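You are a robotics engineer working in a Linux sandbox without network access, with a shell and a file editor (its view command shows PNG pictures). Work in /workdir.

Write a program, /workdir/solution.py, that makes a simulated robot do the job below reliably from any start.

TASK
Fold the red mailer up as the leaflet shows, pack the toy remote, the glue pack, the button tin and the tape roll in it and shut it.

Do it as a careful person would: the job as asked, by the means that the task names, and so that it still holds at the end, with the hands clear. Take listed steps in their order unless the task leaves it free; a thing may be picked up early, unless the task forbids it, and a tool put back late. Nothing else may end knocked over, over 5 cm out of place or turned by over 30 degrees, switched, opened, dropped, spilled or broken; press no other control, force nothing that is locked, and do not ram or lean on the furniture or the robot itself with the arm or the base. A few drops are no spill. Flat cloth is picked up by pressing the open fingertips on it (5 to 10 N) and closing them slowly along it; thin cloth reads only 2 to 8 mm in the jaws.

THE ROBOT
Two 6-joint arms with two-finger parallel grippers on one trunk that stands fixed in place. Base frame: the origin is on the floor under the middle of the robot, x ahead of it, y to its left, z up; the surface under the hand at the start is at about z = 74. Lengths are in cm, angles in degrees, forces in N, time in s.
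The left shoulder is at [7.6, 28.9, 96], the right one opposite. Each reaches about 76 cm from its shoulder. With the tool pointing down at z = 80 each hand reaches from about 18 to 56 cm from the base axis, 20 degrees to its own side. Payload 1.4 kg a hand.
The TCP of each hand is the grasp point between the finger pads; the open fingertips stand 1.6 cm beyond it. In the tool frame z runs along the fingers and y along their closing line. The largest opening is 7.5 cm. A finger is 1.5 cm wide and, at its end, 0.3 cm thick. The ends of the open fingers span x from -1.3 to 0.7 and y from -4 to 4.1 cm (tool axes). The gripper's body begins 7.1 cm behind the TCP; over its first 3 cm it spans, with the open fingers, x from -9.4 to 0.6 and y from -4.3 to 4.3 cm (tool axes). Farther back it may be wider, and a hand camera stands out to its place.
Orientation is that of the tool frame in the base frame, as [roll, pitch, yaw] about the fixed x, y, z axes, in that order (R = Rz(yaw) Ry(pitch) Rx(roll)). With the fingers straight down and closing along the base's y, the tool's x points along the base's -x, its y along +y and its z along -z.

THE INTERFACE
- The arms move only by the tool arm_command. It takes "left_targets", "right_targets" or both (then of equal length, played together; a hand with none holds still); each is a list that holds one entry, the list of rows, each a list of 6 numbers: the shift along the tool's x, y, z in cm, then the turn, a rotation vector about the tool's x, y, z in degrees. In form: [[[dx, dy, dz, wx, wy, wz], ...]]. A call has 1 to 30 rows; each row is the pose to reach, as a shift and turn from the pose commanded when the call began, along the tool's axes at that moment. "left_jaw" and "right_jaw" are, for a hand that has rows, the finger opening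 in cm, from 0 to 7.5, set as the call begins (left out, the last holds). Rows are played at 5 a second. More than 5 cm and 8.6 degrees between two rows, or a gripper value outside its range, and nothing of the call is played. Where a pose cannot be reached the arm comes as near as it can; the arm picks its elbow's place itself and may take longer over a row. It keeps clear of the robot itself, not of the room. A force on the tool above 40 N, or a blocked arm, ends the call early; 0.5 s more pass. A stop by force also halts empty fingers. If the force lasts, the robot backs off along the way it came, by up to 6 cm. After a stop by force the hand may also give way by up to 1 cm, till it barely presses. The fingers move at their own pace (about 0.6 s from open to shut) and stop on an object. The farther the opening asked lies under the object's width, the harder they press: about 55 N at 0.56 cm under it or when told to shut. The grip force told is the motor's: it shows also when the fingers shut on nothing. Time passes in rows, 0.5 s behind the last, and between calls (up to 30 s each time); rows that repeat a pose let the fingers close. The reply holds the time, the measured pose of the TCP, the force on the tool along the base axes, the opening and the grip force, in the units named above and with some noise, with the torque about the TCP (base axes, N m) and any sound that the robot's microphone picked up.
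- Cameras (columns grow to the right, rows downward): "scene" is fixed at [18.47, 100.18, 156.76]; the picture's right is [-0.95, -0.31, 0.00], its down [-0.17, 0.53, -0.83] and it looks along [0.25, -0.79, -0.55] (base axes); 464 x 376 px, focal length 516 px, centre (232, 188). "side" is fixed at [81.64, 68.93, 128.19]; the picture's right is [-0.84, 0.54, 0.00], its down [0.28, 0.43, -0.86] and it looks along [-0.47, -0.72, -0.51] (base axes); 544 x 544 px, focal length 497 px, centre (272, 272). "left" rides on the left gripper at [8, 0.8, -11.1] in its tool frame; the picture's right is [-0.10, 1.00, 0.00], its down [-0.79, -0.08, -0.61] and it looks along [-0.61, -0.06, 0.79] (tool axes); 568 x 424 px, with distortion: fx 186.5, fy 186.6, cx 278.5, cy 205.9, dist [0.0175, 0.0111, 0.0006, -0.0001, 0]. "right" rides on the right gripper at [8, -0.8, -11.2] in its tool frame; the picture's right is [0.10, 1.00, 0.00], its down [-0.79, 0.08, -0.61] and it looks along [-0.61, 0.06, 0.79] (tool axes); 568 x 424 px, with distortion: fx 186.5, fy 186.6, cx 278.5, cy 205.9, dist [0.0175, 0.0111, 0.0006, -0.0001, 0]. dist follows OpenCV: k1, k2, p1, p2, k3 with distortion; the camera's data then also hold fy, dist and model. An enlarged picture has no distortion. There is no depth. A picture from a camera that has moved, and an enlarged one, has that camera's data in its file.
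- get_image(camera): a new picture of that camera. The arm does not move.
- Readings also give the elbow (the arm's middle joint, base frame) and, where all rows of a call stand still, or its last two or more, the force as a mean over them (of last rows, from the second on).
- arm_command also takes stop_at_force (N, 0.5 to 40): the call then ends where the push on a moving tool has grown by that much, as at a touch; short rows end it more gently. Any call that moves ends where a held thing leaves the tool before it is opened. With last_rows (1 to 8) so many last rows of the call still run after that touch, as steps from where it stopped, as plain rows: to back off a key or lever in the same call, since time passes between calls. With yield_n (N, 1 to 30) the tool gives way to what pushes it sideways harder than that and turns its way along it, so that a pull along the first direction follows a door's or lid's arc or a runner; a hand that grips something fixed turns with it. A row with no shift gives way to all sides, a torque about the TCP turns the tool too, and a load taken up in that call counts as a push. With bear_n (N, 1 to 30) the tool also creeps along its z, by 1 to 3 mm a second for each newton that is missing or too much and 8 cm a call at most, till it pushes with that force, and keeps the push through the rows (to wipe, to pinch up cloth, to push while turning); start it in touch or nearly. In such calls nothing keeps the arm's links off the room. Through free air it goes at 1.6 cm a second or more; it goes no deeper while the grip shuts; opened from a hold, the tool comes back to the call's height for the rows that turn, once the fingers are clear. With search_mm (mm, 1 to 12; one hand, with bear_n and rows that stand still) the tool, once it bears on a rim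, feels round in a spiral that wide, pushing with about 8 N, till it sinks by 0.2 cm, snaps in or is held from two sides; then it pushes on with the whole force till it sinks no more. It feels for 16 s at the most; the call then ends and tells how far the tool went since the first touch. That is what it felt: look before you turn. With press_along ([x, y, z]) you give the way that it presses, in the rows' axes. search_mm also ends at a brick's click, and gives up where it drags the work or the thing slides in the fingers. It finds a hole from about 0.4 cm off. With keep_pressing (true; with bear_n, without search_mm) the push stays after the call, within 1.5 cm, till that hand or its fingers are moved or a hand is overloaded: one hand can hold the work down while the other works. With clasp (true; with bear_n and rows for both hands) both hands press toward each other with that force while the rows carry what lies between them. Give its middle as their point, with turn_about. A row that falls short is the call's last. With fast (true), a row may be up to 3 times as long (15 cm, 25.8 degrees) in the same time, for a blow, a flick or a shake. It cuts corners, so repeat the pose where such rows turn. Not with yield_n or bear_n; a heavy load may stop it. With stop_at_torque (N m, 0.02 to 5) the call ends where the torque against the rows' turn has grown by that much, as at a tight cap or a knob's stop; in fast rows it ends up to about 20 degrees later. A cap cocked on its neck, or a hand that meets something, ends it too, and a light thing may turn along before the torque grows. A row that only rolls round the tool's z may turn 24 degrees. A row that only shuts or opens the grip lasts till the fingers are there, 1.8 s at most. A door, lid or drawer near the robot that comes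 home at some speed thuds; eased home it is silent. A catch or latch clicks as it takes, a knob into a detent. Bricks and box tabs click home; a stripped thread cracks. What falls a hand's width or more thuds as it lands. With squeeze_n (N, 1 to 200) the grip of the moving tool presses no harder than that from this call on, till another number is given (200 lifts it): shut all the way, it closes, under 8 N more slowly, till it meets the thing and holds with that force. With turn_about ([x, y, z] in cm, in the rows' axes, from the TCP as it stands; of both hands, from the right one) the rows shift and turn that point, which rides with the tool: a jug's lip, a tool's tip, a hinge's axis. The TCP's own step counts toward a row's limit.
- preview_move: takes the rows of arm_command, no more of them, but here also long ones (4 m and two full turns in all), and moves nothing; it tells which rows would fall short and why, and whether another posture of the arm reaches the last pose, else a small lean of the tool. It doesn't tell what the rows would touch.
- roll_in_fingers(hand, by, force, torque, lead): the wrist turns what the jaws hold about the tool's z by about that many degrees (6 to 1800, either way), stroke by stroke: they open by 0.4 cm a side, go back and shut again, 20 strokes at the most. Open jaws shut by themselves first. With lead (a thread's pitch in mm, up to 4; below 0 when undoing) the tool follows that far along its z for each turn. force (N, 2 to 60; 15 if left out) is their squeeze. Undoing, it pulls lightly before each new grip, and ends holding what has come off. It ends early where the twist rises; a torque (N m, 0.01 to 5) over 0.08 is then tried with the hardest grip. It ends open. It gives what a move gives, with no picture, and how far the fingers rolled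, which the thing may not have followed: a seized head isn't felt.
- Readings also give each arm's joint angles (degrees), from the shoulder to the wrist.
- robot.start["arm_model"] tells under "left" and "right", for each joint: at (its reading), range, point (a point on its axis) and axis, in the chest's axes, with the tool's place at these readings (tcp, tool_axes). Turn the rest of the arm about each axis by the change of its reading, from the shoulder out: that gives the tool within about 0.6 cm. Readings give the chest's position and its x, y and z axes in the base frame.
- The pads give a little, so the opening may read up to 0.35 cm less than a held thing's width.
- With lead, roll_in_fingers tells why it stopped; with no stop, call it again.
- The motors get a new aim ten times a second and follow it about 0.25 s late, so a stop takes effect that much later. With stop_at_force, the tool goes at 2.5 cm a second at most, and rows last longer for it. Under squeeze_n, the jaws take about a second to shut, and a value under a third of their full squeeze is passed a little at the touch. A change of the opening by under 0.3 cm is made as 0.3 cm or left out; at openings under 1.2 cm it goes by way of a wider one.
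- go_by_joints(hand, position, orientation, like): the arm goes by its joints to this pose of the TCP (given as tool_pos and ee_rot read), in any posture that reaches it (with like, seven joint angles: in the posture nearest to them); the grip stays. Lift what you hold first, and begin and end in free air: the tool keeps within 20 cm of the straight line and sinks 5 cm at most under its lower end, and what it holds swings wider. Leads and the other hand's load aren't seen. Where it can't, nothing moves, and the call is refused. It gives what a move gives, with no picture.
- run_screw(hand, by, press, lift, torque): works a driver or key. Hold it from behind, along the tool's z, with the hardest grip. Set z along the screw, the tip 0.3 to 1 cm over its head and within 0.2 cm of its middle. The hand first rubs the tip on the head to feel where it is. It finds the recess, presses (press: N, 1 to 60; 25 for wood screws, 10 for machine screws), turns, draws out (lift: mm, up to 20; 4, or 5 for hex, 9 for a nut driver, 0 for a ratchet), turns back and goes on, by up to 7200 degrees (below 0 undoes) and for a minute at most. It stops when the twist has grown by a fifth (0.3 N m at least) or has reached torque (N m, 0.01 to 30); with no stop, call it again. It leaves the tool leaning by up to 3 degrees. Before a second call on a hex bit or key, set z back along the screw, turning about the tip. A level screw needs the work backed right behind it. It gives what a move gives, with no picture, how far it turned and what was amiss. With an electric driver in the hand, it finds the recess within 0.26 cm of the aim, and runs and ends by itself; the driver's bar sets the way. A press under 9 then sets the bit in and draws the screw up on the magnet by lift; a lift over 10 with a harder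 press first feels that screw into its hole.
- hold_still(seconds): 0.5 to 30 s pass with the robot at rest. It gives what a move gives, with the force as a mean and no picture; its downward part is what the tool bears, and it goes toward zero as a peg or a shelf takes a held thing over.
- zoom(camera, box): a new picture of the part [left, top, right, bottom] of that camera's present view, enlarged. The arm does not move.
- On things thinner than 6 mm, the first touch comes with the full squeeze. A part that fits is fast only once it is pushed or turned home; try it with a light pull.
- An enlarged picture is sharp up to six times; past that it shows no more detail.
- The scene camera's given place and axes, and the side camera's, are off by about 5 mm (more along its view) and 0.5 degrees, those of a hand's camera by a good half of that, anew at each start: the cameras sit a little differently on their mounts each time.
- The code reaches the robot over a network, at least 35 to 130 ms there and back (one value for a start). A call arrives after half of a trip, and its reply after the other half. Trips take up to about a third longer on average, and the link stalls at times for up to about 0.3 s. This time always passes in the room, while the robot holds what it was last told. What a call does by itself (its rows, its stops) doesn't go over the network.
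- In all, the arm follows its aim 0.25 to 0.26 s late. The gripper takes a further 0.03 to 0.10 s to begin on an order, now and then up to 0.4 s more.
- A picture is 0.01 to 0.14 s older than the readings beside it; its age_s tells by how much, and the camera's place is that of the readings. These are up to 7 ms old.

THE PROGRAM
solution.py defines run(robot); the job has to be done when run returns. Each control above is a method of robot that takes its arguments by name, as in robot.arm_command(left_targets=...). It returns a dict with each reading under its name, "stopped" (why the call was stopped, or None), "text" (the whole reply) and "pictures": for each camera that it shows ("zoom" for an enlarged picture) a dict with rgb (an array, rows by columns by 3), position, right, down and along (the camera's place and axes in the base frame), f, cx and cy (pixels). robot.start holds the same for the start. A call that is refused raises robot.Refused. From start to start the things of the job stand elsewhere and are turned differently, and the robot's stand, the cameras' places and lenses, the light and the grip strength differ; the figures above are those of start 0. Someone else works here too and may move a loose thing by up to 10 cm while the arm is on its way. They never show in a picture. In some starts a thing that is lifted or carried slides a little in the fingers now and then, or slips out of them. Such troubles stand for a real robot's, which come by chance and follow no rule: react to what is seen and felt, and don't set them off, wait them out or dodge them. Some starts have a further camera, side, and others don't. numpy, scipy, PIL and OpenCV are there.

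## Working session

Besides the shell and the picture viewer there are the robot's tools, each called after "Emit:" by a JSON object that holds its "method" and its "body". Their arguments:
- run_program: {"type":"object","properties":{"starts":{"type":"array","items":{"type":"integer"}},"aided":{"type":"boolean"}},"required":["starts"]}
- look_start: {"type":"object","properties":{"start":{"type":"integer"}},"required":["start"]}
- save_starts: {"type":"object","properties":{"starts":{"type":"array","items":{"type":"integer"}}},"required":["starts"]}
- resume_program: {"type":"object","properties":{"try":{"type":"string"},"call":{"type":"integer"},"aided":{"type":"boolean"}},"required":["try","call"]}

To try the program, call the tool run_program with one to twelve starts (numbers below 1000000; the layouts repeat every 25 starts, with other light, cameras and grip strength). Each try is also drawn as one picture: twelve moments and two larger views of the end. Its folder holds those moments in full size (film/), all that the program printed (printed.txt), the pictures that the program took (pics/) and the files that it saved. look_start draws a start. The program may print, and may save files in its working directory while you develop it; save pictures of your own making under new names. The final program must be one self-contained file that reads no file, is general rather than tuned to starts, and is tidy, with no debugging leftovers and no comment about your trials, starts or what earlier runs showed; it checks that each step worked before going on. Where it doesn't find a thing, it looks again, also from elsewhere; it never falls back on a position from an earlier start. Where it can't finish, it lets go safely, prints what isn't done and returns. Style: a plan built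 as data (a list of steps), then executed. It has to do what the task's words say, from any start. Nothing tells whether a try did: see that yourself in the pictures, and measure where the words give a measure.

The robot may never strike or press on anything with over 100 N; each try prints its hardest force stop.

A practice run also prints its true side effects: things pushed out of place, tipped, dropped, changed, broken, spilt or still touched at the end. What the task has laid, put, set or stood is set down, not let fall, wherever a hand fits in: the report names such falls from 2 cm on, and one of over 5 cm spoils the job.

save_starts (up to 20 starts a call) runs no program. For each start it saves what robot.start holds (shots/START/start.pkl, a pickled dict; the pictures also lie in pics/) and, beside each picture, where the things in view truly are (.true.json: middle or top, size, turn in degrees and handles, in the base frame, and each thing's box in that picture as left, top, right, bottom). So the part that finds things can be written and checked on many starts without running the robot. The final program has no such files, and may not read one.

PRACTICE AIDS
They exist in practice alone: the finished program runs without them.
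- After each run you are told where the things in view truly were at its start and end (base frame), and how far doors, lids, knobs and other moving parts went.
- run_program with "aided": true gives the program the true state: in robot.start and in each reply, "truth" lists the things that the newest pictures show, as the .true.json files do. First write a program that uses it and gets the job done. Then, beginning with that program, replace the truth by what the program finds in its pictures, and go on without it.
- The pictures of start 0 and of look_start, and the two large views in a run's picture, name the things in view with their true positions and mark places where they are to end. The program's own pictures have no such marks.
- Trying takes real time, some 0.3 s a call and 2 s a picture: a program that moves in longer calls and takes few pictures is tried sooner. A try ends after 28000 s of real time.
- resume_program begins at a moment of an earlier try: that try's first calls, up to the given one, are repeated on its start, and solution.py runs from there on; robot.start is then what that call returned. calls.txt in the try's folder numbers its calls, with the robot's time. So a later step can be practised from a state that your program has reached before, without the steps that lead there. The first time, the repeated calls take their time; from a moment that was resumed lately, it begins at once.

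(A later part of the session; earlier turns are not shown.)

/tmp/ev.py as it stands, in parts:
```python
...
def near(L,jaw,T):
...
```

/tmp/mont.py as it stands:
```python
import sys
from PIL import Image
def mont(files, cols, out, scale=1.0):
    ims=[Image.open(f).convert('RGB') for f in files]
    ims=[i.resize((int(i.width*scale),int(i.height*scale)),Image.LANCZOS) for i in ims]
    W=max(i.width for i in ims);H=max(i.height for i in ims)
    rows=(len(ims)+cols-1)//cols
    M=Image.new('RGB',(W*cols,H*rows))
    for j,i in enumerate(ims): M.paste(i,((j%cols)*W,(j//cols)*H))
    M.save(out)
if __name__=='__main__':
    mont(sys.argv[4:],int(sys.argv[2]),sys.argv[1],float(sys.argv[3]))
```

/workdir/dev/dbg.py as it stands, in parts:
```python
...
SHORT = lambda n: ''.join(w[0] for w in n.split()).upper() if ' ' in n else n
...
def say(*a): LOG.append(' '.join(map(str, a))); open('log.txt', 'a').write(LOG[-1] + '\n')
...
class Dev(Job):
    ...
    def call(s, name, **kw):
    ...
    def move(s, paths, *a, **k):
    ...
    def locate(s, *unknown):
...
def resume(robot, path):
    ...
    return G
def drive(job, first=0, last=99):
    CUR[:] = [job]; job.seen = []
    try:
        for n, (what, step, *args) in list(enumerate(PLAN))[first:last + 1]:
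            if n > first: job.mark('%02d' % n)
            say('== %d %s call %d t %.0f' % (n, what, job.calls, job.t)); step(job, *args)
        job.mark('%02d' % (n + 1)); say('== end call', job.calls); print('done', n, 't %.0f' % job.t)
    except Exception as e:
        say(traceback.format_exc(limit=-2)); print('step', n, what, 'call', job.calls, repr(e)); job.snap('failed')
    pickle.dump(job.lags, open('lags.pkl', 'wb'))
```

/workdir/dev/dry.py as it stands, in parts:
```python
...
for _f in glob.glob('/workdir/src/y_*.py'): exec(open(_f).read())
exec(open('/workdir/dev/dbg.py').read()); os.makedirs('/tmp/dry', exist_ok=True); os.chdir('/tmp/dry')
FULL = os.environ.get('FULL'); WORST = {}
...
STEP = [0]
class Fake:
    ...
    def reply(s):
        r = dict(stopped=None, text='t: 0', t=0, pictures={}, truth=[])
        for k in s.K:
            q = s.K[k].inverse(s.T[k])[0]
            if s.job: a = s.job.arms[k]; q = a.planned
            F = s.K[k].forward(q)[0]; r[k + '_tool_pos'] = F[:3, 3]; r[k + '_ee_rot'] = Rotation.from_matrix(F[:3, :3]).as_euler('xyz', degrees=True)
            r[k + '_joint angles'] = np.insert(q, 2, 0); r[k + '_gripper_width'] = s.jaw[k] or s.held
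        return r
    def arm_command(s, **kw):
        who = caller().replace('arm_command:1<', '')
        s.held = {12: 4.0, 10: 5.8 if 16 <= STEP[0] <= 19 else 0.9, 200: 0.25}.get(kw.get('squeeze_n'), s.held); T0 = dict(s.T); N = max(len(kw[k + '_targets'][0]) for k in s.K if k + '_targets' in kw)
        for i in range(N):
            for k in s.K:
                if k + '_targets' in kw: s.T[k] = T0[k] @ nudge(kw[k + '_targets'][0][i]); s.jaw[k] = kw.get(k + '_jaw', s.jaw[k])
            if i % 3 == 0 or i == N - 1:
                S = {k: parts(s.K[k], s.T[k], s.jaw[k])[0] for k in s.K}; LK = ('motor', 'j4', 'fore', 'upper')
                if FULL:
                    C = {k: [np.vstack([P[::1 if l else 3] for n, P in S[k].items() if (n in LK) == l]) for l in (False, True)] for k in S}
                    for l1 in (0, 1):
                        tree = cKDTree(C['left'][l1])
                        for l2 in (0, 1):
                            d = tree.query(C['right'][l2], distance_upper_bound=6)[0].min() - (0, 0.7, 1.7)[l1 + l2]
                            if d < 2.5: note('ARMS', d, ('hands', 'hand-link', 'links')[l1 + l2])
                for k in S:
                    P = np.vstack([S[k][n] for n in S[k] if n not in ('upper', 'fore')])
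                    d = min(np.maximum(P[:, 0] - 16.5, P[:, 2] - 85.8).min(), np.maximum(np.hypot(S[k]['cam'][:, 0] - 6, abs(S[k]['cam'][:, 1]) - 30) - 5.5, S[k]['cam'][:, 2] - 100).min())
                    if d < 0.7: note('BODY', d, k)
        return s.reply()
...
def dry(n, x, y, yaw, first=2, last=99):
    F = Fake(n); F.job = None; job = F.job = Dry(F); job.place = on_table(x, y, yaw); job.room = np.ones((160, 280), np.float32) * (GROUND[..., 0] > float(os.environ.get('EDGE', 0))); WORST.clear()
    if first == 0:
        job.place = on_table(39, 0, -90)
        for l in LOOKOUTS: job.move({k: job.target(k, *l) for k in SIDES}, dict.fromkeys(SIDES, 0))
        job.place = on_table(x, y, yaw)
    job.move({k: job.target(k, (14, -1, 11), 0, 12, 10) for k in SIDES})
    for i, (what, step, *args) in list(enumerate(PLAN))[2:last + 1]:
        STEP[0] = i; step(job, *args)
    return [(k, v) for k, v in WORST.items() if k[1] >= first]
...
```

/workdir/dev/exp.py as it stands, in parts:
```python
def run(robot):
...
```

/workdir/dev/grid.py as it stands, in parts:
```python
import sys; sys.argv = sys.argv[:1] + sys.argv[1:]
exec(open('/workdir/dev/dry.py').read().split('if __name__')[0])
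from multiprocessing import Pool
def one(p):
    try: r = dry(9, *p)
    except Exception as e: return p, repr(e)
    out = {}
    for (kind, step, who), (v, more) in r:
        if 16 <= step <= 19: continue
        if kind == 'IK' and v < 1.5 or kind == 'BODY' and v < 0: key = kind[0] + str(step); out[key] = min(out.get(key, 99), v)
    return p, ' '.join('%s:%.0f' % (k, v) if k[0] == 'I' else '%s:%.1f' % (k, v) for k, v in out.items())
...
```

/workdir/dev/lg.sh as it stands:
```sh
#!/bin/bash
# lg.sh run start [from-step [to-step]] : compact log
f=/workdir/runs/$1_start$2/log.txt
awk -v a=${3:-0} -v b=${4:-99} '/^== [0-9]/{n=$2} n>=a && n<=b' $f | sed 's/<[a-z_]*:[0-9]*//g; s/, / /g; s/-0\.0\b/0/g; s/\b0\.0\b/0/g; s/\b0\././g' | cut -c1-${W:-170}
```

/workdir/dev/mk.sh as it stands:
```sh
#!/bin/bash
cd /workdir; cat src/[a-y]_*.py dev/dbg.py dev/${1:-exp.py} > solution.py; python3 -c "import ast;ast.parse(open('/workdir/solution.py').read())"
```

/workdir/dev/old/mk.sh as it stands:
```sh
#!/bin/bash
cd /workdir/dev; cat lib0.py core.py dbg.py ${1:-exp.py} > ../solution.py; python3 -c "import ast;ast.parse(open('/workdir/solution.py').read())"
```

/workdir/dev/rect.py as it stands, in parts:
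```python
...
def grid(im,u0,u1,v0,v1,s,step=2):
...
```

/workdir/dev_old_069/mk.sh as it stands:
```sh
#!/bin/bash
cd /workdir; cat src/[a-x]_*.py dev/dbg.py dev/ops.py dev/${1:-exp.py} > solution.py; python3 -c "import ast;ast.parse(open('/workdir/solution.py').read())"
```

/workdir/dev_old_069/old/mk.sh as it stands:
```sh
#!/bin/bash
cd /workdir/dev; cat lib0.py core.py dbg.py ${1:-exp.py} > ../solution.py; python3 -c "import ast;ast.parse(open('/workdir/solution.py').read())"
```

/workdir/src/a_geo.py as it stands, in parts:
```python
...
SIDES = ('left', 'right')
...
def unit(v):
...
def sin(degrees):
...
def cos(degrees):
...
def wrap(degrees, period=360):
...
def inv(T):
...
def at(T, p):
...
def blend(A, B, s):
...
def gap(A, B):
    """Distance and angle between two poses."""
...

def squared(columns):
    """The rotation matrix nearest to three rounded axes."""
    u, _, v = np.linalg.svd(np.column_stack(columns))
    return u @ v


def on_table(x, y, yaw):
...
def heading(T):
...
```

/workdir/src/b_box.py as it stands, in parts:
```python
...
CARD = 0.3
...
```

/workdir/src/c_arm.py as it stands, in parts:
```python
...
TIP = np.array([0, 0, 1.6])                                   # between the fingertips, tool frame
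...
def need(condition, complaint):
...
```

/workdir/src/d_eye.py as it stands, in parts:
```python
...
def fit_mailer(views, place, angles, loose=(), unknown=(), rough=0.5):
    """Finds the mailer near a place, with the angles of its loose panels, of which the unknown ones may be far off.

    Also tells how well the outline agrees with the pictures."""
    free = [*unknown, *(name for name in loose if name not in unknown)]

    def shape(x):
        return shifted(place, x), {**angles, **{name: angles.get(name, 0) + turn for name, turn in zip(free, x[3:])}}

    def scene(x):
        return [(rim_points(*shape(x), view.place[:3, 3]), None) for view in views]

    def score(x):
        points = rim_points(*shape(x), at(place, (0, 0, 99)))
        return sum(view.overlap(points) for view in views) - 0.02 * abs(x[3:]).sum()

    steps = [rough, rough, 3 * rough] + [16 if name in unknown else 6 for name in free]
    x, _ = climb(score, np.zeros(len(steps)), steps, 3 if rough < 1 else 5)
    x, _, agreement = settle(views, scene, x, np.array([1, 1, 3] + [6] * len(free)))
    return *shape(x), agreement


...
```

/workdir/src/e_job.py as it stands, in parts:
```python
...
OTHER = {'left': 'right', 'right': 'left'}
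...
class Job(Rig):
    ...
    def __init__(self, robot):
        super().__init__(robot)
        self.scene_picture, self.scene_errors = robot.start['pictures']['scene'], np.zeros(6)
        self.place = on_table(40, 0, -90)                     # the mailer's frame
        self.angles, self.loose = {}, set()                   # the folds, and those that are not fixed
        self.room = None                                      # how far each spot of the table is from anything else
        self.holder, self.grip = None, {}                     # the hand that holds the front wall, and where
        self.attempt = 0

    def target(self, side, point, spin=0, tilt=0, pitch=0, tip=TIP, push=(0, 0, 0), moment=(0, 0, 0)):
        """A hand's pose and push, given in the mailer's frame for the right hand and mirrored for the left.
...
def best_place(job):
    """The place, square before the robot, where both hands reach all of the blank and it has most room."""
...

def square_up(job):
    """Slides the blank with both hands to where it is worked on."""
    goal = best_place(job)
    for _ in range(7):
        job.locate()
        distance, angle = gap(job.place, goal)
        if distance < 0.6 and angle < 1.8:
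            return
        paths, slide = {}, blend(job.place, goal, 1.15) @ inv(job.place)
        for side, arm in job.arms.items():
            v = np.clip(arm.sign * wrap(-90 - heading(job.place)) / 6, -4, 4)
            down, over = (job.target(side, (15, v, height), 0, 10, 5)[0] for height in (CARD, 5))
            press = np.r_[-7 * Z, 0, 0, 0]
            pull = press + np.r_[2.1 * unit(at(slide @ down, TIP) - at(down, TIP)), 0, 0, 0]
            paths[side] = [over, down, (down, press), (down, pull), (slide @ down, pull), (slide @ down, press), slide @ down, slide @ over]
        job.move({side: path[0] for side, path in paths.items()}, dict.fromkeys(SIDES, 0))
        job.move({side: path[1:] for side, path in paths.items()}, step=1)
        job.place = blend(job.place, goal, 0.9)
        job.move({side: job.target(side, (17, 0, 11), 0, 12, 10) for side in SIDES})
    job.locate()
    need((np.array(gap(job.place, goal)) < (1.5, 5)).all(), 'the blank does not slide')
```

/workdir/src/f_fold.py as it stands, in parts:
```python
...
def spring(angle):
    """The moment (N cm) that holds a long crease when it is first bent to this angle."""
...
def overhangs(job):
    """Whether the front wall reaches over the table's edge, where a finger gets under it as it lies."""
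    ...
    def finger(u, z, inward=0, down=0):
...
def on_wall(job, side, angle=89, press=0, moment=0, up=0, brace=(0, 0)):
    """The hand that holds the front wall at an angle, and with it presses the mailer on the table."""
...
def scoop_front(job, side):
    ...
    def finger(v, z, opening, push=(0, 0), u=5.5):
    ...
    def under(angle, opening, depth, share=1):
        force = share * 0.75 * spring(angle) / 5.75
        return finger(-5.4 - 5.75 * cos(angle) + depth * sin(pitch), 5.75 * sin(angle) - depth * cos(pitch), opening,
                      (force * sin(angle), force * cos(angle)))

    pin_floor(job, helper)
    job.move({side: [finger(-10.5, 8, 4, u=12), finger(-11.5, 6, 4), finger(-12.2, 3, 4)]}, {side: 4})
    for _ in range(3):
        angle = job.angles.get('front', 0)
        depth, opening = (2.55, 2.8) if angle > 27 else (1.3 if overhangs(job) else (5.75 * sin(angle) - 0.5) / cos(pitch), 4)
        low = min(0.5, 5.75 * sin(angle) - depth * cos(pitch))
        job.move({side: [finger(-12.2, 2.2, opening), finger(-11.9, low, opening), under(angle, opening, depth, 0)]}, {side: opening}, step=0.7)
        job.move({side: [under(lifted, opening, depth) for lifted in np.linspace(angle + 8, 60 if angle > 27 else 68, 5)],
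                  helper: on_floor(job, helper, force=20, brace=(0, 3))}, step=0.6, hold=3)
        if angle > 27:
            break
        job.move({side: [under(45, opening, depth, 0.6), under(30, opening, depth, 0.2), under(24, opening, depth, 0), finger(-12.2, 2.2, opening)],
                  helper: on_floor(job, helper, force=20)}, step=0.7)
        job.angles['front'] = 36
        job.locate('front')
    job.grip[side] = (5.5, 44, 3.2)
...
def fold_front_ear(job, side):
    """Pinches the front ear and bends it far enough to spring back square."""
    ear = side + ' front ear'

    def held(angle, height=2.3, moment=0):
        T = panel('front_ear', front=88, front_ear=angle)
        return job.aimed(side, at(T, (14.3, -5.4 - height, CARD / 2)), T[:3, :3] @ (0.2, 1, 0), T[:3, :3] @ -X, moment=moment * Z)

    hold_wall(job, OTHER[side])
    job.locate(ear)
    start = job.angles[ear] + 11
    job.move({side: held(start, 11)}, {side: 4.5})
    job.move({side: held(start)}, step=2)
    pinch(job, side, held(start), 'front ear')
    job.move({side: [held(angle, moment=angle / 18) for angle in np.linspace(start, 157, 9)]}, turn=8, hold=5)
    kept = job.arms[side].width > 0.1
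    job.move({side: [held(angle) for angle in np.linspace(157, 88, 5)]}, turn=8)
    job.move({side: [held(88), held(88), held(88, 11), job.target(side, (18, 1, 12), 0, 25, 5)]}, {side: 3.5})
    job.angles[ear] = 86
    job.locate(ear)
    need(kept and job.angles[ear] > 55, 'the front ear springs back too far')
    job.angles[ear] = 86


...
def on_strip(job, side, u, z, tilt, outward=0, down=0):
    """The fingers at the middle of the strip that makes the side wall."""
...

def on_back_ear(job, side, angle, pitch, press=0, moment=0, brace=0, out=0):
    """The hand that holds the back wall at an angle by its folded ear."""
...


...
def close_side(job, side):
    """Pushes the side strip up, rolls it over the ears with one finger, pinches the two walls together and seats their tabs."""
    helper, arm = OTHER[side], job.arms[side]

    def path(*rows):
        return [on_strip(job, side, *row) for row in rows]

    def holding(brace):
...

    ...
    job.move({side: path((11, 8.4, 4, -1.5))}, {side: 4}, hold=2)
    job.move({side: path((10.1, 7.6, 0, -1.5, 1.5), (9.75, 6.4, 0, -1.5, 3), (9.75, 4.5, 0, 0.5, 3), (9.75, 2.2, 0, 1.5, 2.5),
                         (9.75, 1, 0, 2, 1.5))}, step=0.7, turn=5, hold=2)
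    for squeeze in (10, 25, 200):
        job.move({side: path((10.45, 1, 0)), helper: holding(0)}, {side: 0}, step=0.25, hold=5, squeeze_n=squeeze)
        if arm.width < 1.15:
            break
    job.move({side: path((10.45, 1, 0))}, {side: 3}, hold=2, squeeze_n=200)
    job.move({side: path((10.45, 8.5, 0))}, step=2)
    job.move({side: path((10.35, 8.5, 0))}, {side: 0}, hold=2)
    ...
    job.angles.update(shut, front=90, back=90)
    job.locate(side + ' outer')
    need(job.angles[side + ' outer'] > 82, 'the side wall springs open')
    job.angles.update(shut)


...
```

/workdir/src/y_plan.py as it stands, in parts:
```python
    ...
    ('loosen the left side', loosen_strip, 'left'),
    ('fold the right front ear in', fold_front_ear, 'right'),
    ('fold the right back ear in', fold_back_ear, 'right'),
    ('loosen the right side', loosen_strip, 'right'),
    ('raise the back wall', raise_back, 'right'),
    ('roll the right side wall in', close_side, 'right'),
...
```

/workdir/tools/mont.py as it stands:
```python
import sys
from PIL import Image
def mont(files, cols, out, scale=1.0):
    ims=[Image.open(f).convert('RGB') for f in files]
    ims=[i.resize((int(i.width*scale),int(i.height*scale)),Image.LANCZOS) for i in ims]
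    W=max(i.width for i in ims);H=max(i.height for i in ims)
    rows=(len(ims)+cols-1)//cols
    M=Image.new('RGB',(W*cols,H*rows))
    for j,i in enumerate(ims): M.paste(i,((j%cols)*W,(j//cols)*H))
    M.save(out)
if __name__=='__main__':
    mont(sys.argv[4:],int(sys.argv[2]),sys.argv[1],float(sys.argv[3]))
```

View /tmp/a.png

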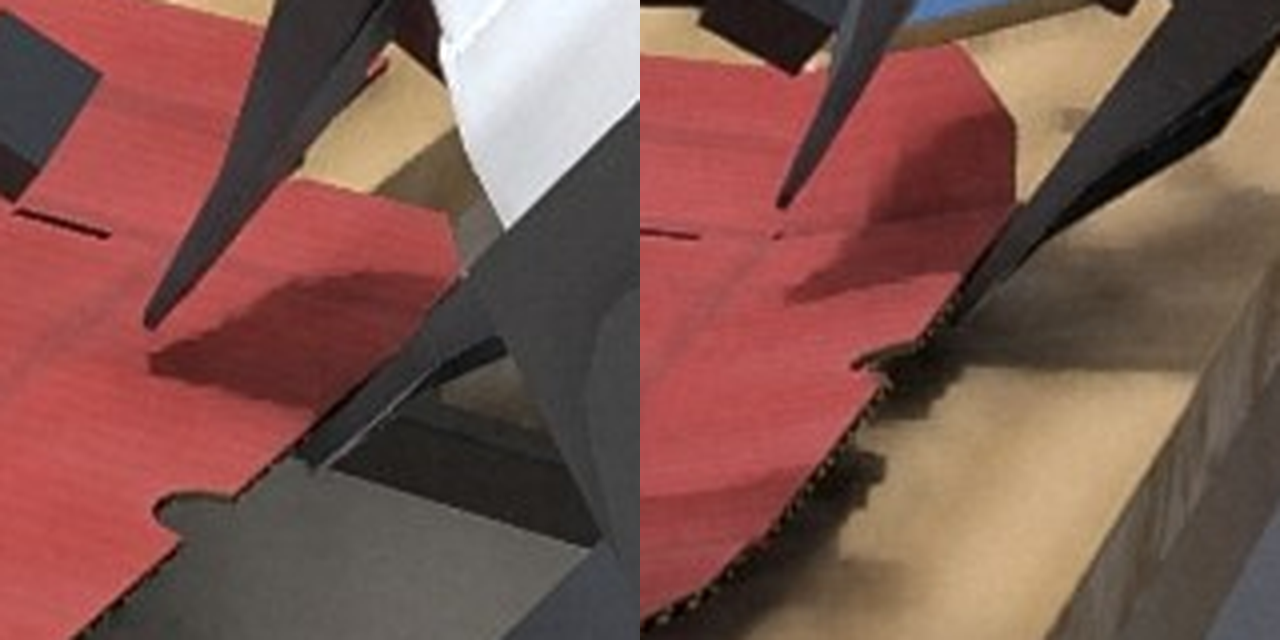

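```bash
cd /workdir; cat > dev/sub.py <<'E'
def sub(path, pairs):
    path = '/workdir/' + path; s = open(path).read()
    for a, b in pairs:
        assert s.count(a) == 1, (path, a, s.count(a)); s = s.replace(a, b)
    open(path, 'w').write(s)
def between(path, start, end, new):
    path = '/workdir/' + path; s = open(path).read(); assert s.count(start) == 1, (start, s.count(start))
    i = s.index(start); j = s.index(end, i + 1) if end else len(s); open(path, 'w').write(s[:i] + new + s[j:])
E
python3 - <<'E'
exec(open('/workdir/dev/sub.py').read())
sub('src/d_eye.py',[
("- 0.02 * abs(x[3:]).sum()","- 0.05 * abs(x[3:]).sum()"),
("[16 if name in unknown else 6 for name in free]","[16 * (name in unknown) for name in free]"),
("np.array([1, 1, 3] + [6] * len(free))","np.array([1, 1, 3] + [4] * len(free))"),
])
between('src/e_job.py','def square_up(job):',None,'''def square_up(job):
    """Slides the blank with a fingertip of each hand to where it is worked on."""
    job.home, pull = best_place(job), 3.6
    job.locate()
    for _ in range(6):
        if near(job.place, job.home, 0.6, 2):
            return
        paths, slide, before = {}, job.home @ inv(job.place), job.place
        for side, arm in job.arms.items():
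            v = np.clip(arm.sign * wrap(-90 - heading(job.place)) / 6, -4, 4)
            down, over = (job.target(side, (15, v, height), 0, 10, 5)[0] for height in (CARD, 5))
            way = at(slide @ down, TIP) - at(down, TIP)
            press, drag = np.r_[-7 * Z, 0, 0, 0], np.r_[-7 * Z + pull * unit(way), 0, 0, 0]
            paths[side] = [over, down, (down, press), (down, drag), (slide @ down, drag), (slide @ down, press), slide @ down, slide @ over]
        job.move({side: path[0] for side, path in paths.items()}, dict.fromkeys(SIDES, 0))
        job.move({side: path[1:] for side, path in paths.items()}, step=1)
        job.place = job.home
        job.move({side: job.target(side, (17, 0, 11), 0, 12, 10) for side in SIDES})
        job.locate()
        start, end, goal = (at(place, [(-15, 0, 0), (15, 0, 0)]).ravel() for place in (before, job.place, job.home))
        pull = np.clip(pull + 0.6 * (goal - end) @ unit(goal - start), 1.5, 5.5)
    need(near(job.place, job.home, 1.5, 5), 'the blank does not slide')
''')
sub('src/e_job.py',[("        self.place = on_table(40, 0, -90)                     # the mailer's frame\n","        self.place = self.home = on_table(39, 0, -90)         # the mailer's frame, and where it is best worked on\n")])
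sub('src/a_geo.py',[("def squared(columns):","def near(A, B, distance, angle):\n    return all(np.less(gap(A, B), (distance, angle)))\n\n\ndef squared(columns):")])
sub('src/f_fold.py',[
("""        force = share * 0.75 * spring(angle) / 5.75
        return finger(-5.4 - 5.75 * cos(angle) + depth * sin(pitch), 5.75 * sin(angle) - depth * cos(pitch), opening,
                      (force * sin(angle), force * cos(angle)))
""","""        across, along = share * 0.75 * spring(angle) / 5.75, share * np.interp(angle, (20, 45), (2.2, 0))
        return finger(-5.4 - 5.75 * cos(angle) + depth * sin(pitch), 5.75 * sin(angle) - depth * cos(pitch), opening,
                      (across * sin(angle) + along * cos(angle), across * cos(angle) - along * sin(angle)))
"""),
("(1.3 if overhangs(job) else (5.75 * sin(angle) - 0.5) / cos(pitch), 4)","(2.2, 5.5) if overhangs(job) else ((5.75 * sin(angle) - 0.5) / cos(pitch), 4)"),
("np.linspace(angle + 8, 60 if angle > 27 else 68, 5)]","np.linspace(angle + 3, 60 if angle > 27 else 68, 6)]"),
("""    need(kept and job.angles[ear] > 55, 'the front ear springs back too far')
    job.angles[ear] = 86
""","""    need(kept, 'the front ear slipped out of the fingers')
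"""),
("""    job.angles[ear] = 86
    job.locate(ear)
    need(kept""","""    job.angles[ear] = 86 if kept else 45
    job.locate()
    need(kept"""),
("""def on_back_ear(""",'''def recentre(job):
    """Carries the mailer by its front wall back to its place if it has crept away."""
    side = job.holder
    job.locate()
    if not near(job.place, job.home, 0.7, 2):
        lifted = on_wall(job, side, 86, up=1.5)
        job.place = blend(job.place, job.home, 1.15)
        job.move({side: [lifted, on_wall(job, side, 86, up=1.5), on_wall(job, side, 86), on_wall(job, side, 89, 8)]}, step=0.6, turn=2)
        job.locate()


def on_back_ear('''),
("""(9.75, 2.2, 0, 1.5, 2.5),
                         (9.75, 1, 0, 2, 1.5))}""","""(9.75, 2.2, 0, 1.5, 2.5),
                         (9.75, 1.3, 0, 2, 1.5))}"""),
("path((10.45, 1, 0)), helper: holding(0)}, {side: 0}, step=0.25","path((10.45, 1.3, 0)), helper: holding(0)}, {side: 0}, step=0.25"),
("""    job.move({side: path((10.45, 1, 0))}, {side: 3}, hold=2, squeeze_n=200)
""","""    job.move({side: path((10.45, 1.3, 0))}, {side: 0}, hold=2, squeeze_n=7)
    job.move({side: path((10.45, 1.3, 0, 0, 8), (10.45, 0.6, 0, 0, 18))}, step=0.2, hold=3)
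    job.move({side: path((10.45, 0.6, 0))})
    job.move({side: path((10.45, 0.6, 0))}, {side: 3}, hold=2, squeeze_n=200)
"""),
("""    job.locate(side + ' outer')
    need(job.angles[side + ' outer'] > 82, 'the side wall springs open')
    job.angles.update(shut)
""","""    need(job.clicks > clicks, 'the tabs of the side wall did not click home')
    job.locate()
"""),
("    helper, arm = OTHER[side], job.arms[side]\n","    helper, arm, clicks = OTHER[side], job.arms[side], job.clicks\n"),
])
sub('src/y_plan.py',[("    ('fold the right front ear in'","    ('put the blank straight', recentre),\n    ('fold the right front ear in'"),
("    ('raise the back wall'","    ('put the blank straight', recentre),\n    ('raise the back wall'")])
sub('dev/dbg.py',[("def drive(job, first=0, last=99):\n","def drive(job, first=0, last=99):\n    if not hasattr(job, 'home'): job.home = best_place(job)\n")])
s=open('/workdir/dev/dry.py').read().replace("16 <= STEP[0] <= 19","PLAN[STEP[0]][1] is pack").replace("job.place = on_table(x, y, yaw); job.room","job.place = job.home = on_table(x, y, yaw); job.room").replace("text='t: 0'","text='t: 0 click'"); open('/workdir/dev/dry.py','w').write(s)
s=open('/workdir/dev/grid.py').read().replace("16 <= step <= 19","PLAN[step][1] is pack"); open('/workdir/dev/grid.py','w').write(s)
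E
cat > dev/rs.sh <<'E'
#!/bin/bash
# rs.sh run start saved-step [first [last]] : build a resume program, print the call to resume from
cd /workdir; printf "def run(robot):\n    drive(resume(robot, '/workdir/runs/$1_start$2/state_%02d.pkl'), ${4:-$3}, ${5:-99})\n" $3 > dev/exp_r.py; bash dev/mk.sh exp_r.py; grep "^== $3 " runs/$1_start$2/log.txt
E
chmod +x dev/rs.sh; python3 dev/dry.py 9 39 0 -90; dev/rs.sh 071 3 12 14
```

```text
BODY 14 close_side:23<dry:8<<module>:73 0.6 right
BODY 16 close_side:23<dry:8<<module>:73 0.5 left
== 12 roll the right side wall in call 314 t 384
```

Emit:
{"method": "resume_program", "body": {"try": "071_start3", "call": 314, "aided": true}}

```text
start 3: the program ran to its end; ended at 420 s after 27 calls; force stops 0; side effects: mailer left back ear is still touched; picture: runs/072_start3/film.png
truly, at the start (base frame, cm): red mailer middle [38.8, -1.6, 74.1], turned -68.0 degrees; toy remote middle [60.8, 41.3, 75.7], turned 68.0 degrees; red mailer inside top [39.1, -1.4, 74.3], turned -68.0 degrees; glue pack middle [45.5, -34.9, 75.8], turned -104.0 degrees; button tin middle [34.5, -33.7, 75.8], turned -96.0 degrees; tape roll middle [55.5, 29.4, 75.7], turned 156.0 degrees; red mailer right front ear middle [36.1, -16.6, 74.1], turned to -0.0 degrees (shut 90.0, open 0.0); red mailer front wall middle [31.1, -4.7, 74.1], turned to -0.0 degrees (shut 90.0, open 0.0); red mailer right outer wall middle [44.0, -14.3, 74.1], turned to -0.0 degrees (shut 90.0, open 0.0); red mailer right wall top middle [45.2, -17.3, 74.1], turned to 0.0 degrees (shut 90.0, open 0.0); red mailer right inner wall middle [46.4, -20.2, 74.1], turned to 0.0 degrees (shut 90.0, open 0.0); red mailer left front ear middle [26.3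, 7.2, 74.1], turned to -0.0 degrees (shut 90.0, open 0.0); red mailer right back ear middle [51.2, -10.4, 74.1], turned to 0.0 degrees (shut 90.0, open 0.0); red mailer back wall middle [46.5, 1.6, 74.1], turned to -0.0 degrees (shut 90.0, open 0.0); red mailer left outer wall middle [33.6, 11.2, 74.1], turned to -0.0 degrees (shut 90.0, open 0.0); goods board middle [39.5, -34.2, 74.4], turned -96.0 degrees
truly, at the end (base frame, cm): red mailer middle [39.3, -1.3, 74.2], turned -82.0 degrees; toy remote middle [60.8, 41.3, 75.7], turned 68.0 degrees; red mailer inside top [39.7, -1.2, 74.3], turned -82.0 degrees; glue pack middle [45.5, -34.9, 75.8], turned -104.0 degrees; button tin middle [34.5, -33.7, 75.8], turned -96.0 degrees; tape roll middle [55.5, 29.4, 75.7], turned 156.0 degrees; red mailer left back ear middle [40.9, 9.6, 77.0], turned to 88.9 degrees (shut 90.0, open 0.0); red mailer left outer wall middle [37.5, 12.3, 74.6], turned to 8.3 degrees (shut 90.0, open 0.0); red mailer left front ear middle [34.3, 8.8, 77.3], turned to 85.8 degrees (shut 90.0, open 0.0); red mailer left wall top middle [37.1, 15.5, 75.1], turned to 3.5 degrees (shut 90.0, open 0.0); red mailer left lid wing middle [43.2, 11.2, 85.3], turned to 1.3 degrees (shut 90.0, open 0.0); red mailer left inner wall middle [36.6, 18.6, 75.8], turned to 1.2 degrees (shut 90.0, open 0.0); red mailer back wall middle [44.7, -0.5, 77.1], turned to 88.9 degrees (shut 90.0, open 0.0); red mailer lid middle [44.8, -0.5, 85.2], turned to 0.4 degrees (shut 90.0, open 0.0); red mailer front wall middle [33.4, -2.0, 77.0], turned to 79.6 degrees (shut 90.0, open 0.0); red mailer right wall top middle [41.2, -15.7, 79.0], turned to 33.0 degrees (shut 90.0, open 0.0)
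truly, parts that move: red mailer right front ear turns from 90 (shut) to 0 (open) degrees: -0 at the start, -0 to 153.7 on the way, 86 at the end; red mailer front wall turns from 90 (shut) to 0 (open) degrees: -0 at the start, -0 to 134 on the way, 79.6 at the end; red mailer right outer wall turns from 90 (shut) to 0 (open) degrees: -0 at the start, -0 to 90.5 on the way, 50.1 at the end; red mailer right wall top turns from 90 (shut) to 0 (open) degrees: 0 at the start, 0 to 59.8 on the way, 33 at the end; red mailer right inner wall turns from 90 (shut) to 0 (open) degrees: 0 at the start, 0 to 121.8 on the way, 70.5 at the end; red mailer left front ear turns from 90 (shut) to 0 (open) degrees: -0 at the start, -0.7 to 153.1 on the way, 85.8 at the end; red mailer right back ear turns from 90 (shut) to 0 (open) degrees: 0 at the start, 0 to 161.9 on the way, 87.9 at the end; red mailer back wall turns from 90 (shut) to 0 (open) degrees: -0 at the start, -0.4 to 88.9 on the way, 88.9 at the end
step 14 roll the right side wall in call 340 Failed('the tabs of the side wall did not click home')
```

```bash
cd /workdir; W=215 dev/lg.sh 072 3 14 | sed 's/LFE=8. //; s/LBE=.. //; s/LO=. //; s/LT=. //' | grep -v "^  File\|^Trace\|^    "; python3 tools/mont.py /tmp/a.png 3 1 $(ls runs/072_start3/s3*.jpg | sed -n 4,9p)
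```

```text
== 14 roll the right side wall in call 314 t 384
  [316 close_side:12] front=80 back=87 RBE=90 d(0 0 -0) |r e[.1 -.1 0] w0.00 |l e[.4 .2 .4] w0.20
  [318 close_side:13] front=80 back=87 RO=86 RT=13 RI=4 d(-.1 -.1 -0) |r e[-.6 .1 .2] w0.00 |l e[.3 .2 .4] w0.20
  [320 close_side:15] front=80 back=87 RFE=90 RBE=90 RO=90 RT=23 RI=9 d(-.2 -.3 -1) |r e[.4 -.1 0] w3.99
  [322 close_side:16] front=80 back=87 RFE=89 RO=89 RT=57 RI=105 d(-.2 -.2 -1) |r e[.4 -.3 -.2] w4.03
  [324 close_side:19] front=80 back=87 RFE=90 RBE=90 RO=90 RT=55 RI=121 d(-.1 0 -0) |r e[-.3 0 .1] w1.22 |l e[.2 .1 .3] w0.26
  [326 close_side:19] front=80 back=87 RFE=90 RBE=90 RO=90 RT=58 RI=122 d(-.1 0 -0) |r e[-.1 .1 .1] w0.86 |l e[.2 .1 .3] w0.23
  [328 close_side:22] front=80 back=87 RFE=90 RBE=90 RO=90 RT=58 RI=122 d(-.1 0 -0) |r e[-.1 0 0] w0.86
  [330 close_side:23] front=80 back=87 RFE=90 RBE=90 RO=90 RT=60 RI=120 d(-.1 -.1 -0) |r e[-.1 .2 .9] w0.86
  [332 close_side:24] front=80 back=87 RFE=90 RBE=90 RO=90 RT=60 RI=120 d(-.1 -.1 -0) |r e[-.1 0 .6] w0.86
  [334 close_side:25] front=80 back=87 RFE=89 RO=90 RT=51 RI=115 d(-.1 0 1) |r e[-.2 .3 .3] w2.97
  [335 close_side:26]  |r e[.1 .1 0] w2.97
  [336 close_side:27]  |r e[0 0 0] w0.00
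  [338 close_side:28] front=80 back=87 RO=50 RT=36 RI=82 d(0 .1 1) |r e[-.3 .4 .7] w0.00
  [339 close_side:29]  |r e[0 0 .1] w0.00
  [340 close_side:30]  |r e[0 0 -.1] w0.00
<run_path>.Failed: the tabs of the side wall did not click home
```

View /tmp/a.png

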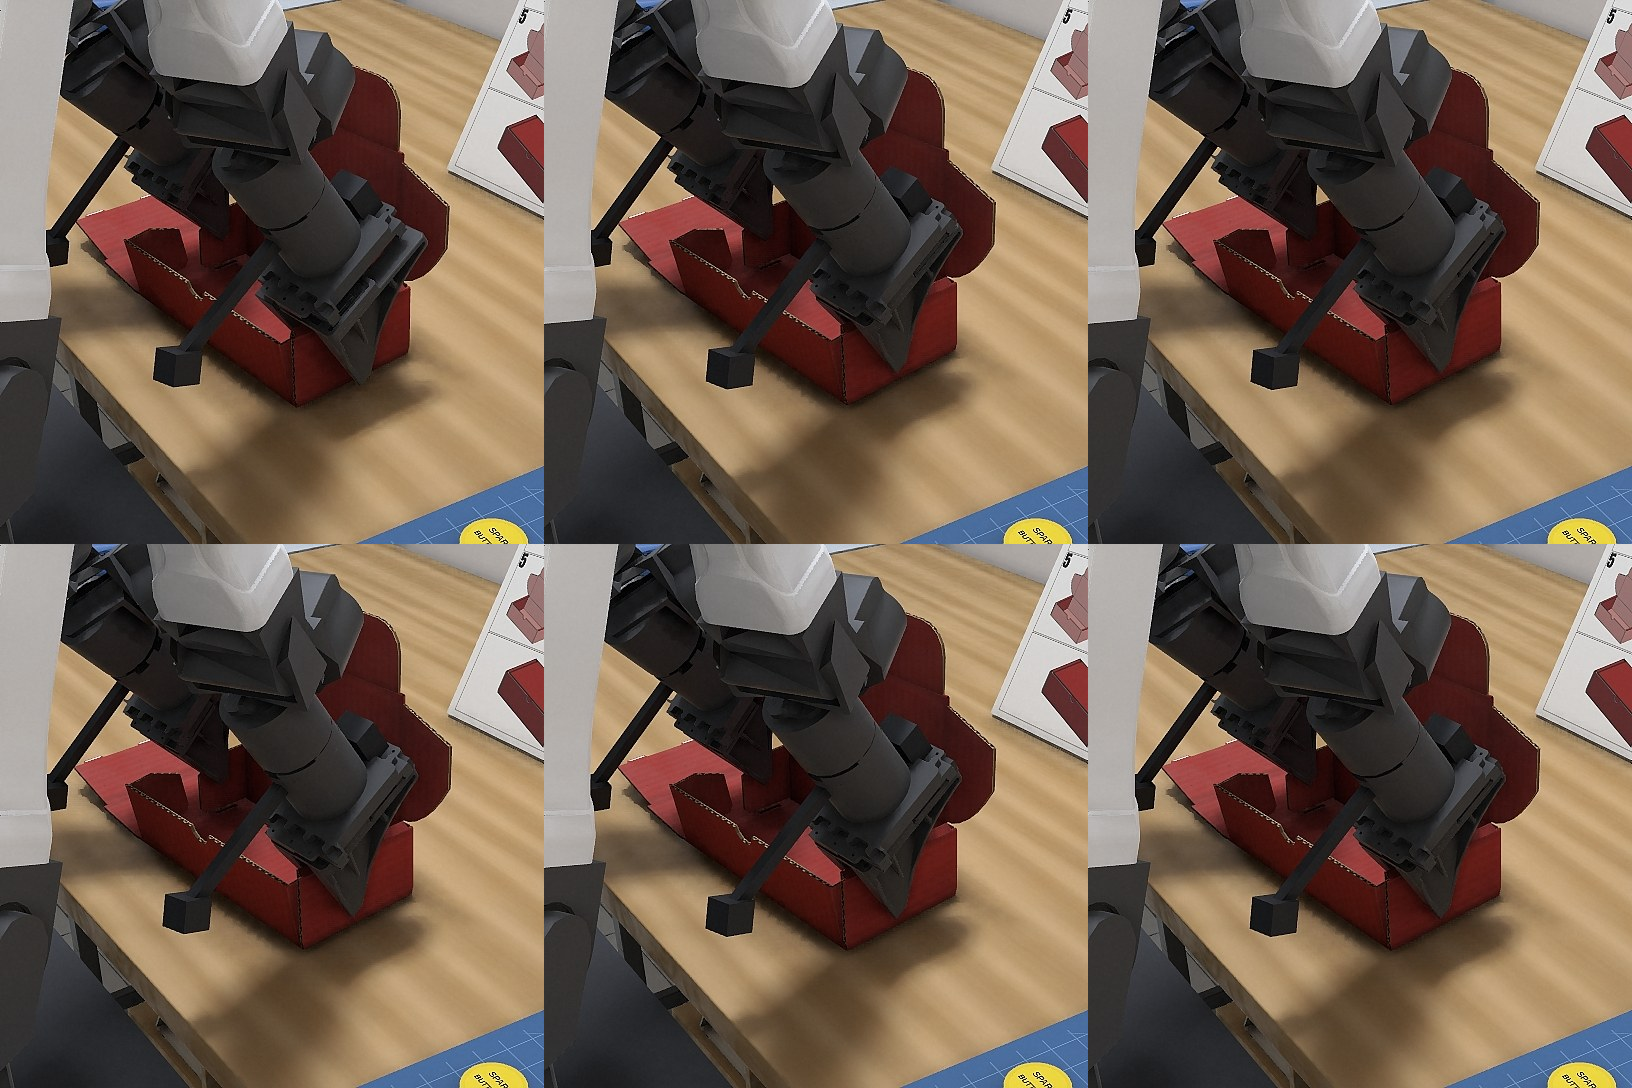

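```bash
cd /workdir; cat > dev/exp_r.py <<'E'
def run(robot):
    job = resume(robot, '/workdir/runs/071_start3/state_12.pkl'); CUR[:] = [job]; job.seen = []; side, helper = 'right', 'left'
    path = lambda *rows: [on_strip(job, side, *row) for row in rows]; holding = lambda brace: on_back_ear(job, helper, 88, 43, 12, 32, brace)
    def show():
        r = job.call('get_image', camera='right'); Image.fromarray(r['pictures']['right']['rgb']).save('h%03d.png' % job.calls); say('     ', *['%s=%.1f' % (SHORT(k), job.ang[k]) for k in ('front', 'back', 'right front ear', 'right back ear', 'right outer', 'right top', 'right inner')], [t['name'][11:] for t in r['truth'] if t['name'][11:] in ('front wall', 'back wall')])
    job.move({side: path((25, 9, 35), (24.3, 2, 40), (23.4, 0.7, 40), (21.3, 0.7, 40)), helper: holding(0)}, {side: 0}, step=2)
    job.move({side: path((19.5, 3.8, 40, -0.5, -1), (16.6, 6.5, 35, -1.3, -0.9), (13.6, 7.8, 22, -1.5, -0.5), (11.2, 8.4, 8, -1.5)), helper: holding(1)}, step=0.8, turn=5)
    job.move({side: path((11, 8.4, 4, -1.5))}, {side: 4}, hold=2); show()
    for row in (10.1, 7.6, 0, -1.5, 1.5), (9.9, 7, 0, -1.5, 2.2), (9.75, 6.4, 0, -1.5, 3), (9.75, 5.5, 0, -0.5, 3), (9.75, 4.5, 0, 0.5, 3), (9.75, 3.3, 0, 1, 3), (9.75, 2.2, 0, 1.5, 2.5):
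        job.move({side: path(row)}, step=0.7, turn=5); show()
E
bash dev/mk.sh exp_r.py
```

```text
(no output)
```

Emit:
{"method": "resume_program", "body": {"try": "071_start3", "call": 314, "aided": true}}

```text
start 3: the program ran to its end; ended at 404 s after 28 calls; force stops 0; side effects: mailer left back ear is still touched; mailer right inner is still touched; picture: runs/073_start3/film.png
truly, at the start (base frame, cm): red mailer middle [38.8, -1.6, 74.1], turned -68.0 degrees; toy remote middle [60.8, 41.3, 75.7], turned 68.0 degrees; red mailer inside top [39.1, -1.4, 74.3], turned -68.0 degrees; glue pack middle [45.5, -34.9, 75.8], turned -104.0 degrees; button tin middle [34.5, -33.7, 75.8], turned -96.0 degrees; tape roll middle [55.5, 29.4, 75.7], turned 156.0 degrees; red mailer right front ear middle [36.1, -16.6, 74.1], turned to -0.0 degrees (shut 90.0, open 0.0); red mailer front wall middle [31.1, -4.7, 74.1], turned to -0.0 degrees (shut 90.0, open 0.0); red mailer right outer wall middle [44.0, -14.3, 74.1], turned to -0.0 degrees (shut 90.0, open 0.0); red mailer right wall top middle [45.2, -17.3, 74.1], turned to 0.0 degrees (shut 90.0, open 0.0); red mailer right inner wall middle [46.4, -20.2, 74.1], turned to 0.0 degrees (shut 90.0, open 0.0); red mailer left front ear middle [26.3, 7.2, 74.1], turned to -0.0 degrees (shut 90.0, open 0.0); red mailer right back ear middle [51.2, -10.4, 74.1], turned to 0.0 degrees (shut 90.0, open 0.0); red mailer back wall middle [46.5, 1.6, 74.1], turned to -0.0 degrees (shut 90.0, open 0.0); red mailer left outer wall middle [33.6, 11.2, 74.1], turned to -0.0 degrees (shut 90.0, open 0.0); goods board middle [39.5, -34.2, 74.4], turned -96.0 degrees
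truly, at the end (base frame, cm): red mailer middle [38.8, -1.1, 74.1], turned -85.0 degrees; toy remote middle [60.8, 41.3, 75.7], turned 68.0 degrees; red mailer inside top [39.2, -1.0, 74.3], turned -85.0 degrees; glue pack middle [45.5, -34.9, 75.8], turned -104.0 degrees; button tin middle [34.5, -33.7, 75.8], turned -96.0 degrees; tape roll middle [55.5, 29.4, 75.7], turned 156.0 degrees; red mailer right outer wall middle [39.7, -11.9, 77.1], turned to 88.5 degrees (shut 90.0, open 0.0); red mailer right inner wall middle [39.6, -10.1, 77.5], turned to 75.8 degrees (shut 90.0, open 0.0); red mailer left back ear middle [41.1, 9.6, 77.0], turned to 91.8 degrees (shut 90.0, open 0.0); red mailer right front ear middle [36.3, -11.9, 77.2], turned to 89.1 degrees (shut 90.0, open 0.0); red mailer right wall top middle [39.7, -11.7, 80.0], turned to 79.5 degrees (shut 90.0, open 0.0); red mailer right back ear middle [42.8, -11.3, 77.0], turned to 89.3 degrees (shut 90.0, open 0.0); red mailer left outer wall middle [37.7, 12.6, 74.6], turned to 8.3 degrees (shut 90.0, open 0.0); red mailer left front ear middle [34.5, 9.3, 77.2], turned to 85.9 degrees (shut 90.0, open 0.0); red mailer left wall top middle [37.4, 15.8, 75.1], turned to 3.5 degrees (shut 90.0, open 0.0); red mailer left lid wing middle [43.5, 11.2, 85.2], turned to 1.3 degrees (shut 90.0, open 0.0)
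truly, parts that move: red mailer right front ear turns from 90 (shut) to 0 (open) degrees: -0 at the start, -0 to 95.3 on the way, 89.1 at the end; red mailer front wall turns from 90 (shut) to 0 (open) degrees: -0 at the start, -0 to 79.5 on the way, 79.5 at the end; red mailer right outer wall turns from 90 (shut) to 0 (open) degrees: -0 at the start, -0 to 90.5 on the way, 88.5 at the end; red mailer right wall top turns from 90 (shut) to 0 (open) degrees: 0 at the start, 0 to 79.9 on the way, 79.5 at the end; red mailer right inner wall turns from 90 (shut) to 0 (open) degrees: 0 at the start, 0 to 75.8 on the way, 75.8 at the end; red mailer left front ear turns from 90 (shut) to 0 (open) degrees: -0 at the start, -0 to 85.9 on the way, 85.9 at the end; red mailer right back ear turns from 90 (shut) to 0 (open) degrees: 0 at the start, 0 to 90.4 on the way, 89.3 at the end; red mailer back wall turns from 90 (shut) to 0 (open) degrees: -0 at the start, -0 to 87.4 on the way, 87.4 at the end
```

```bash
cd /workdir; sed 's/front=.. back=.. .*d(/d(/' runs/073_start3/log.txt | cut -c1-150; python3 tools/mont.py /tmp/a.png 3 1 $(ls runs/073_start3/h3*.png | sed -n 2,7p)
```

```text
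  [316 ] d(-0.0 -0.0 -0) |r e[0.1, -0.1, 0.0] w0.00 |l e[0.4, 0.2, 0.4] w0.20
  [318 ] d(-0.1 -0.1 -0) |r e[-0.5, 0.1, 0.2] w0.00 |l e[0.3, 0.2, 0.4] w0.20
  [320 ] d(-0.2 -0.3 -1) |r e[0.4, -0.1, -0.0] w3.99
      front=79.5 back=87.4 RFE=90.3 RBE=90.4 RO=90.5 RT=22.4 RI=8.7 []
  [323 ] d(-0.2 -0.3 -1) |r e[0.4, -0.1, 0.2] w3.96
      front=79.5 back=87.4 RFE=90.7 RBE=90.4 RO=90.5 RT=49.2 RI=11.9 []
  [326 ] d(-0.2 -0.3 -1) |r e[0.3, -0.2, 0.1] w3.99
      front=79.5 back=87.4 RFE=93.0 RBE=90.4 RO=90.5 RT=63.9 RI=13.1 []
  [329 ] d(-0.2 -0.3 -1) |r e[0.3, -0.1, 0.4] w3.96
      front=79.5 back=87.4 RFE=94.0 RBE=90.4 RO=90.5 RT=71.2 RI=16.9 []
  [332 ] d(-0.2 -0.3 -1) |r e[0.2, -0.0, 0.7] w3.99
      front=79.5 back=87.4 RFE=95.3 RBE=90.4 RO=90.4 RT=77.1 RI=31.1 []
  [335 ] d(-0.2 -0.3 -1) |r e[-0.4, 0.4, 0.5] w4.03
      front=79.5 back=87.4 RFE=94.2 RBE=89.5 RO=89.7 RT=79.9 RI=42.6 []
  [338 ] d(-0.2 -0.3 -1) |r e[-0.2, 0.3, 0.2] w4.03
      front=79.5 back=87.4 RFE=91.2 RBE=89.4 RO=89.0 RT=79.5 RI=63.6 []
  [341 ] d(-0.2 -0.3 -1) |r e[-0.0, -0.1, -0.1] w4.03
      front=79.5 back=87.4 RFE=89.1 RBE=89.3 RO=88.5 RT=79.5 RI=75.8 []
```

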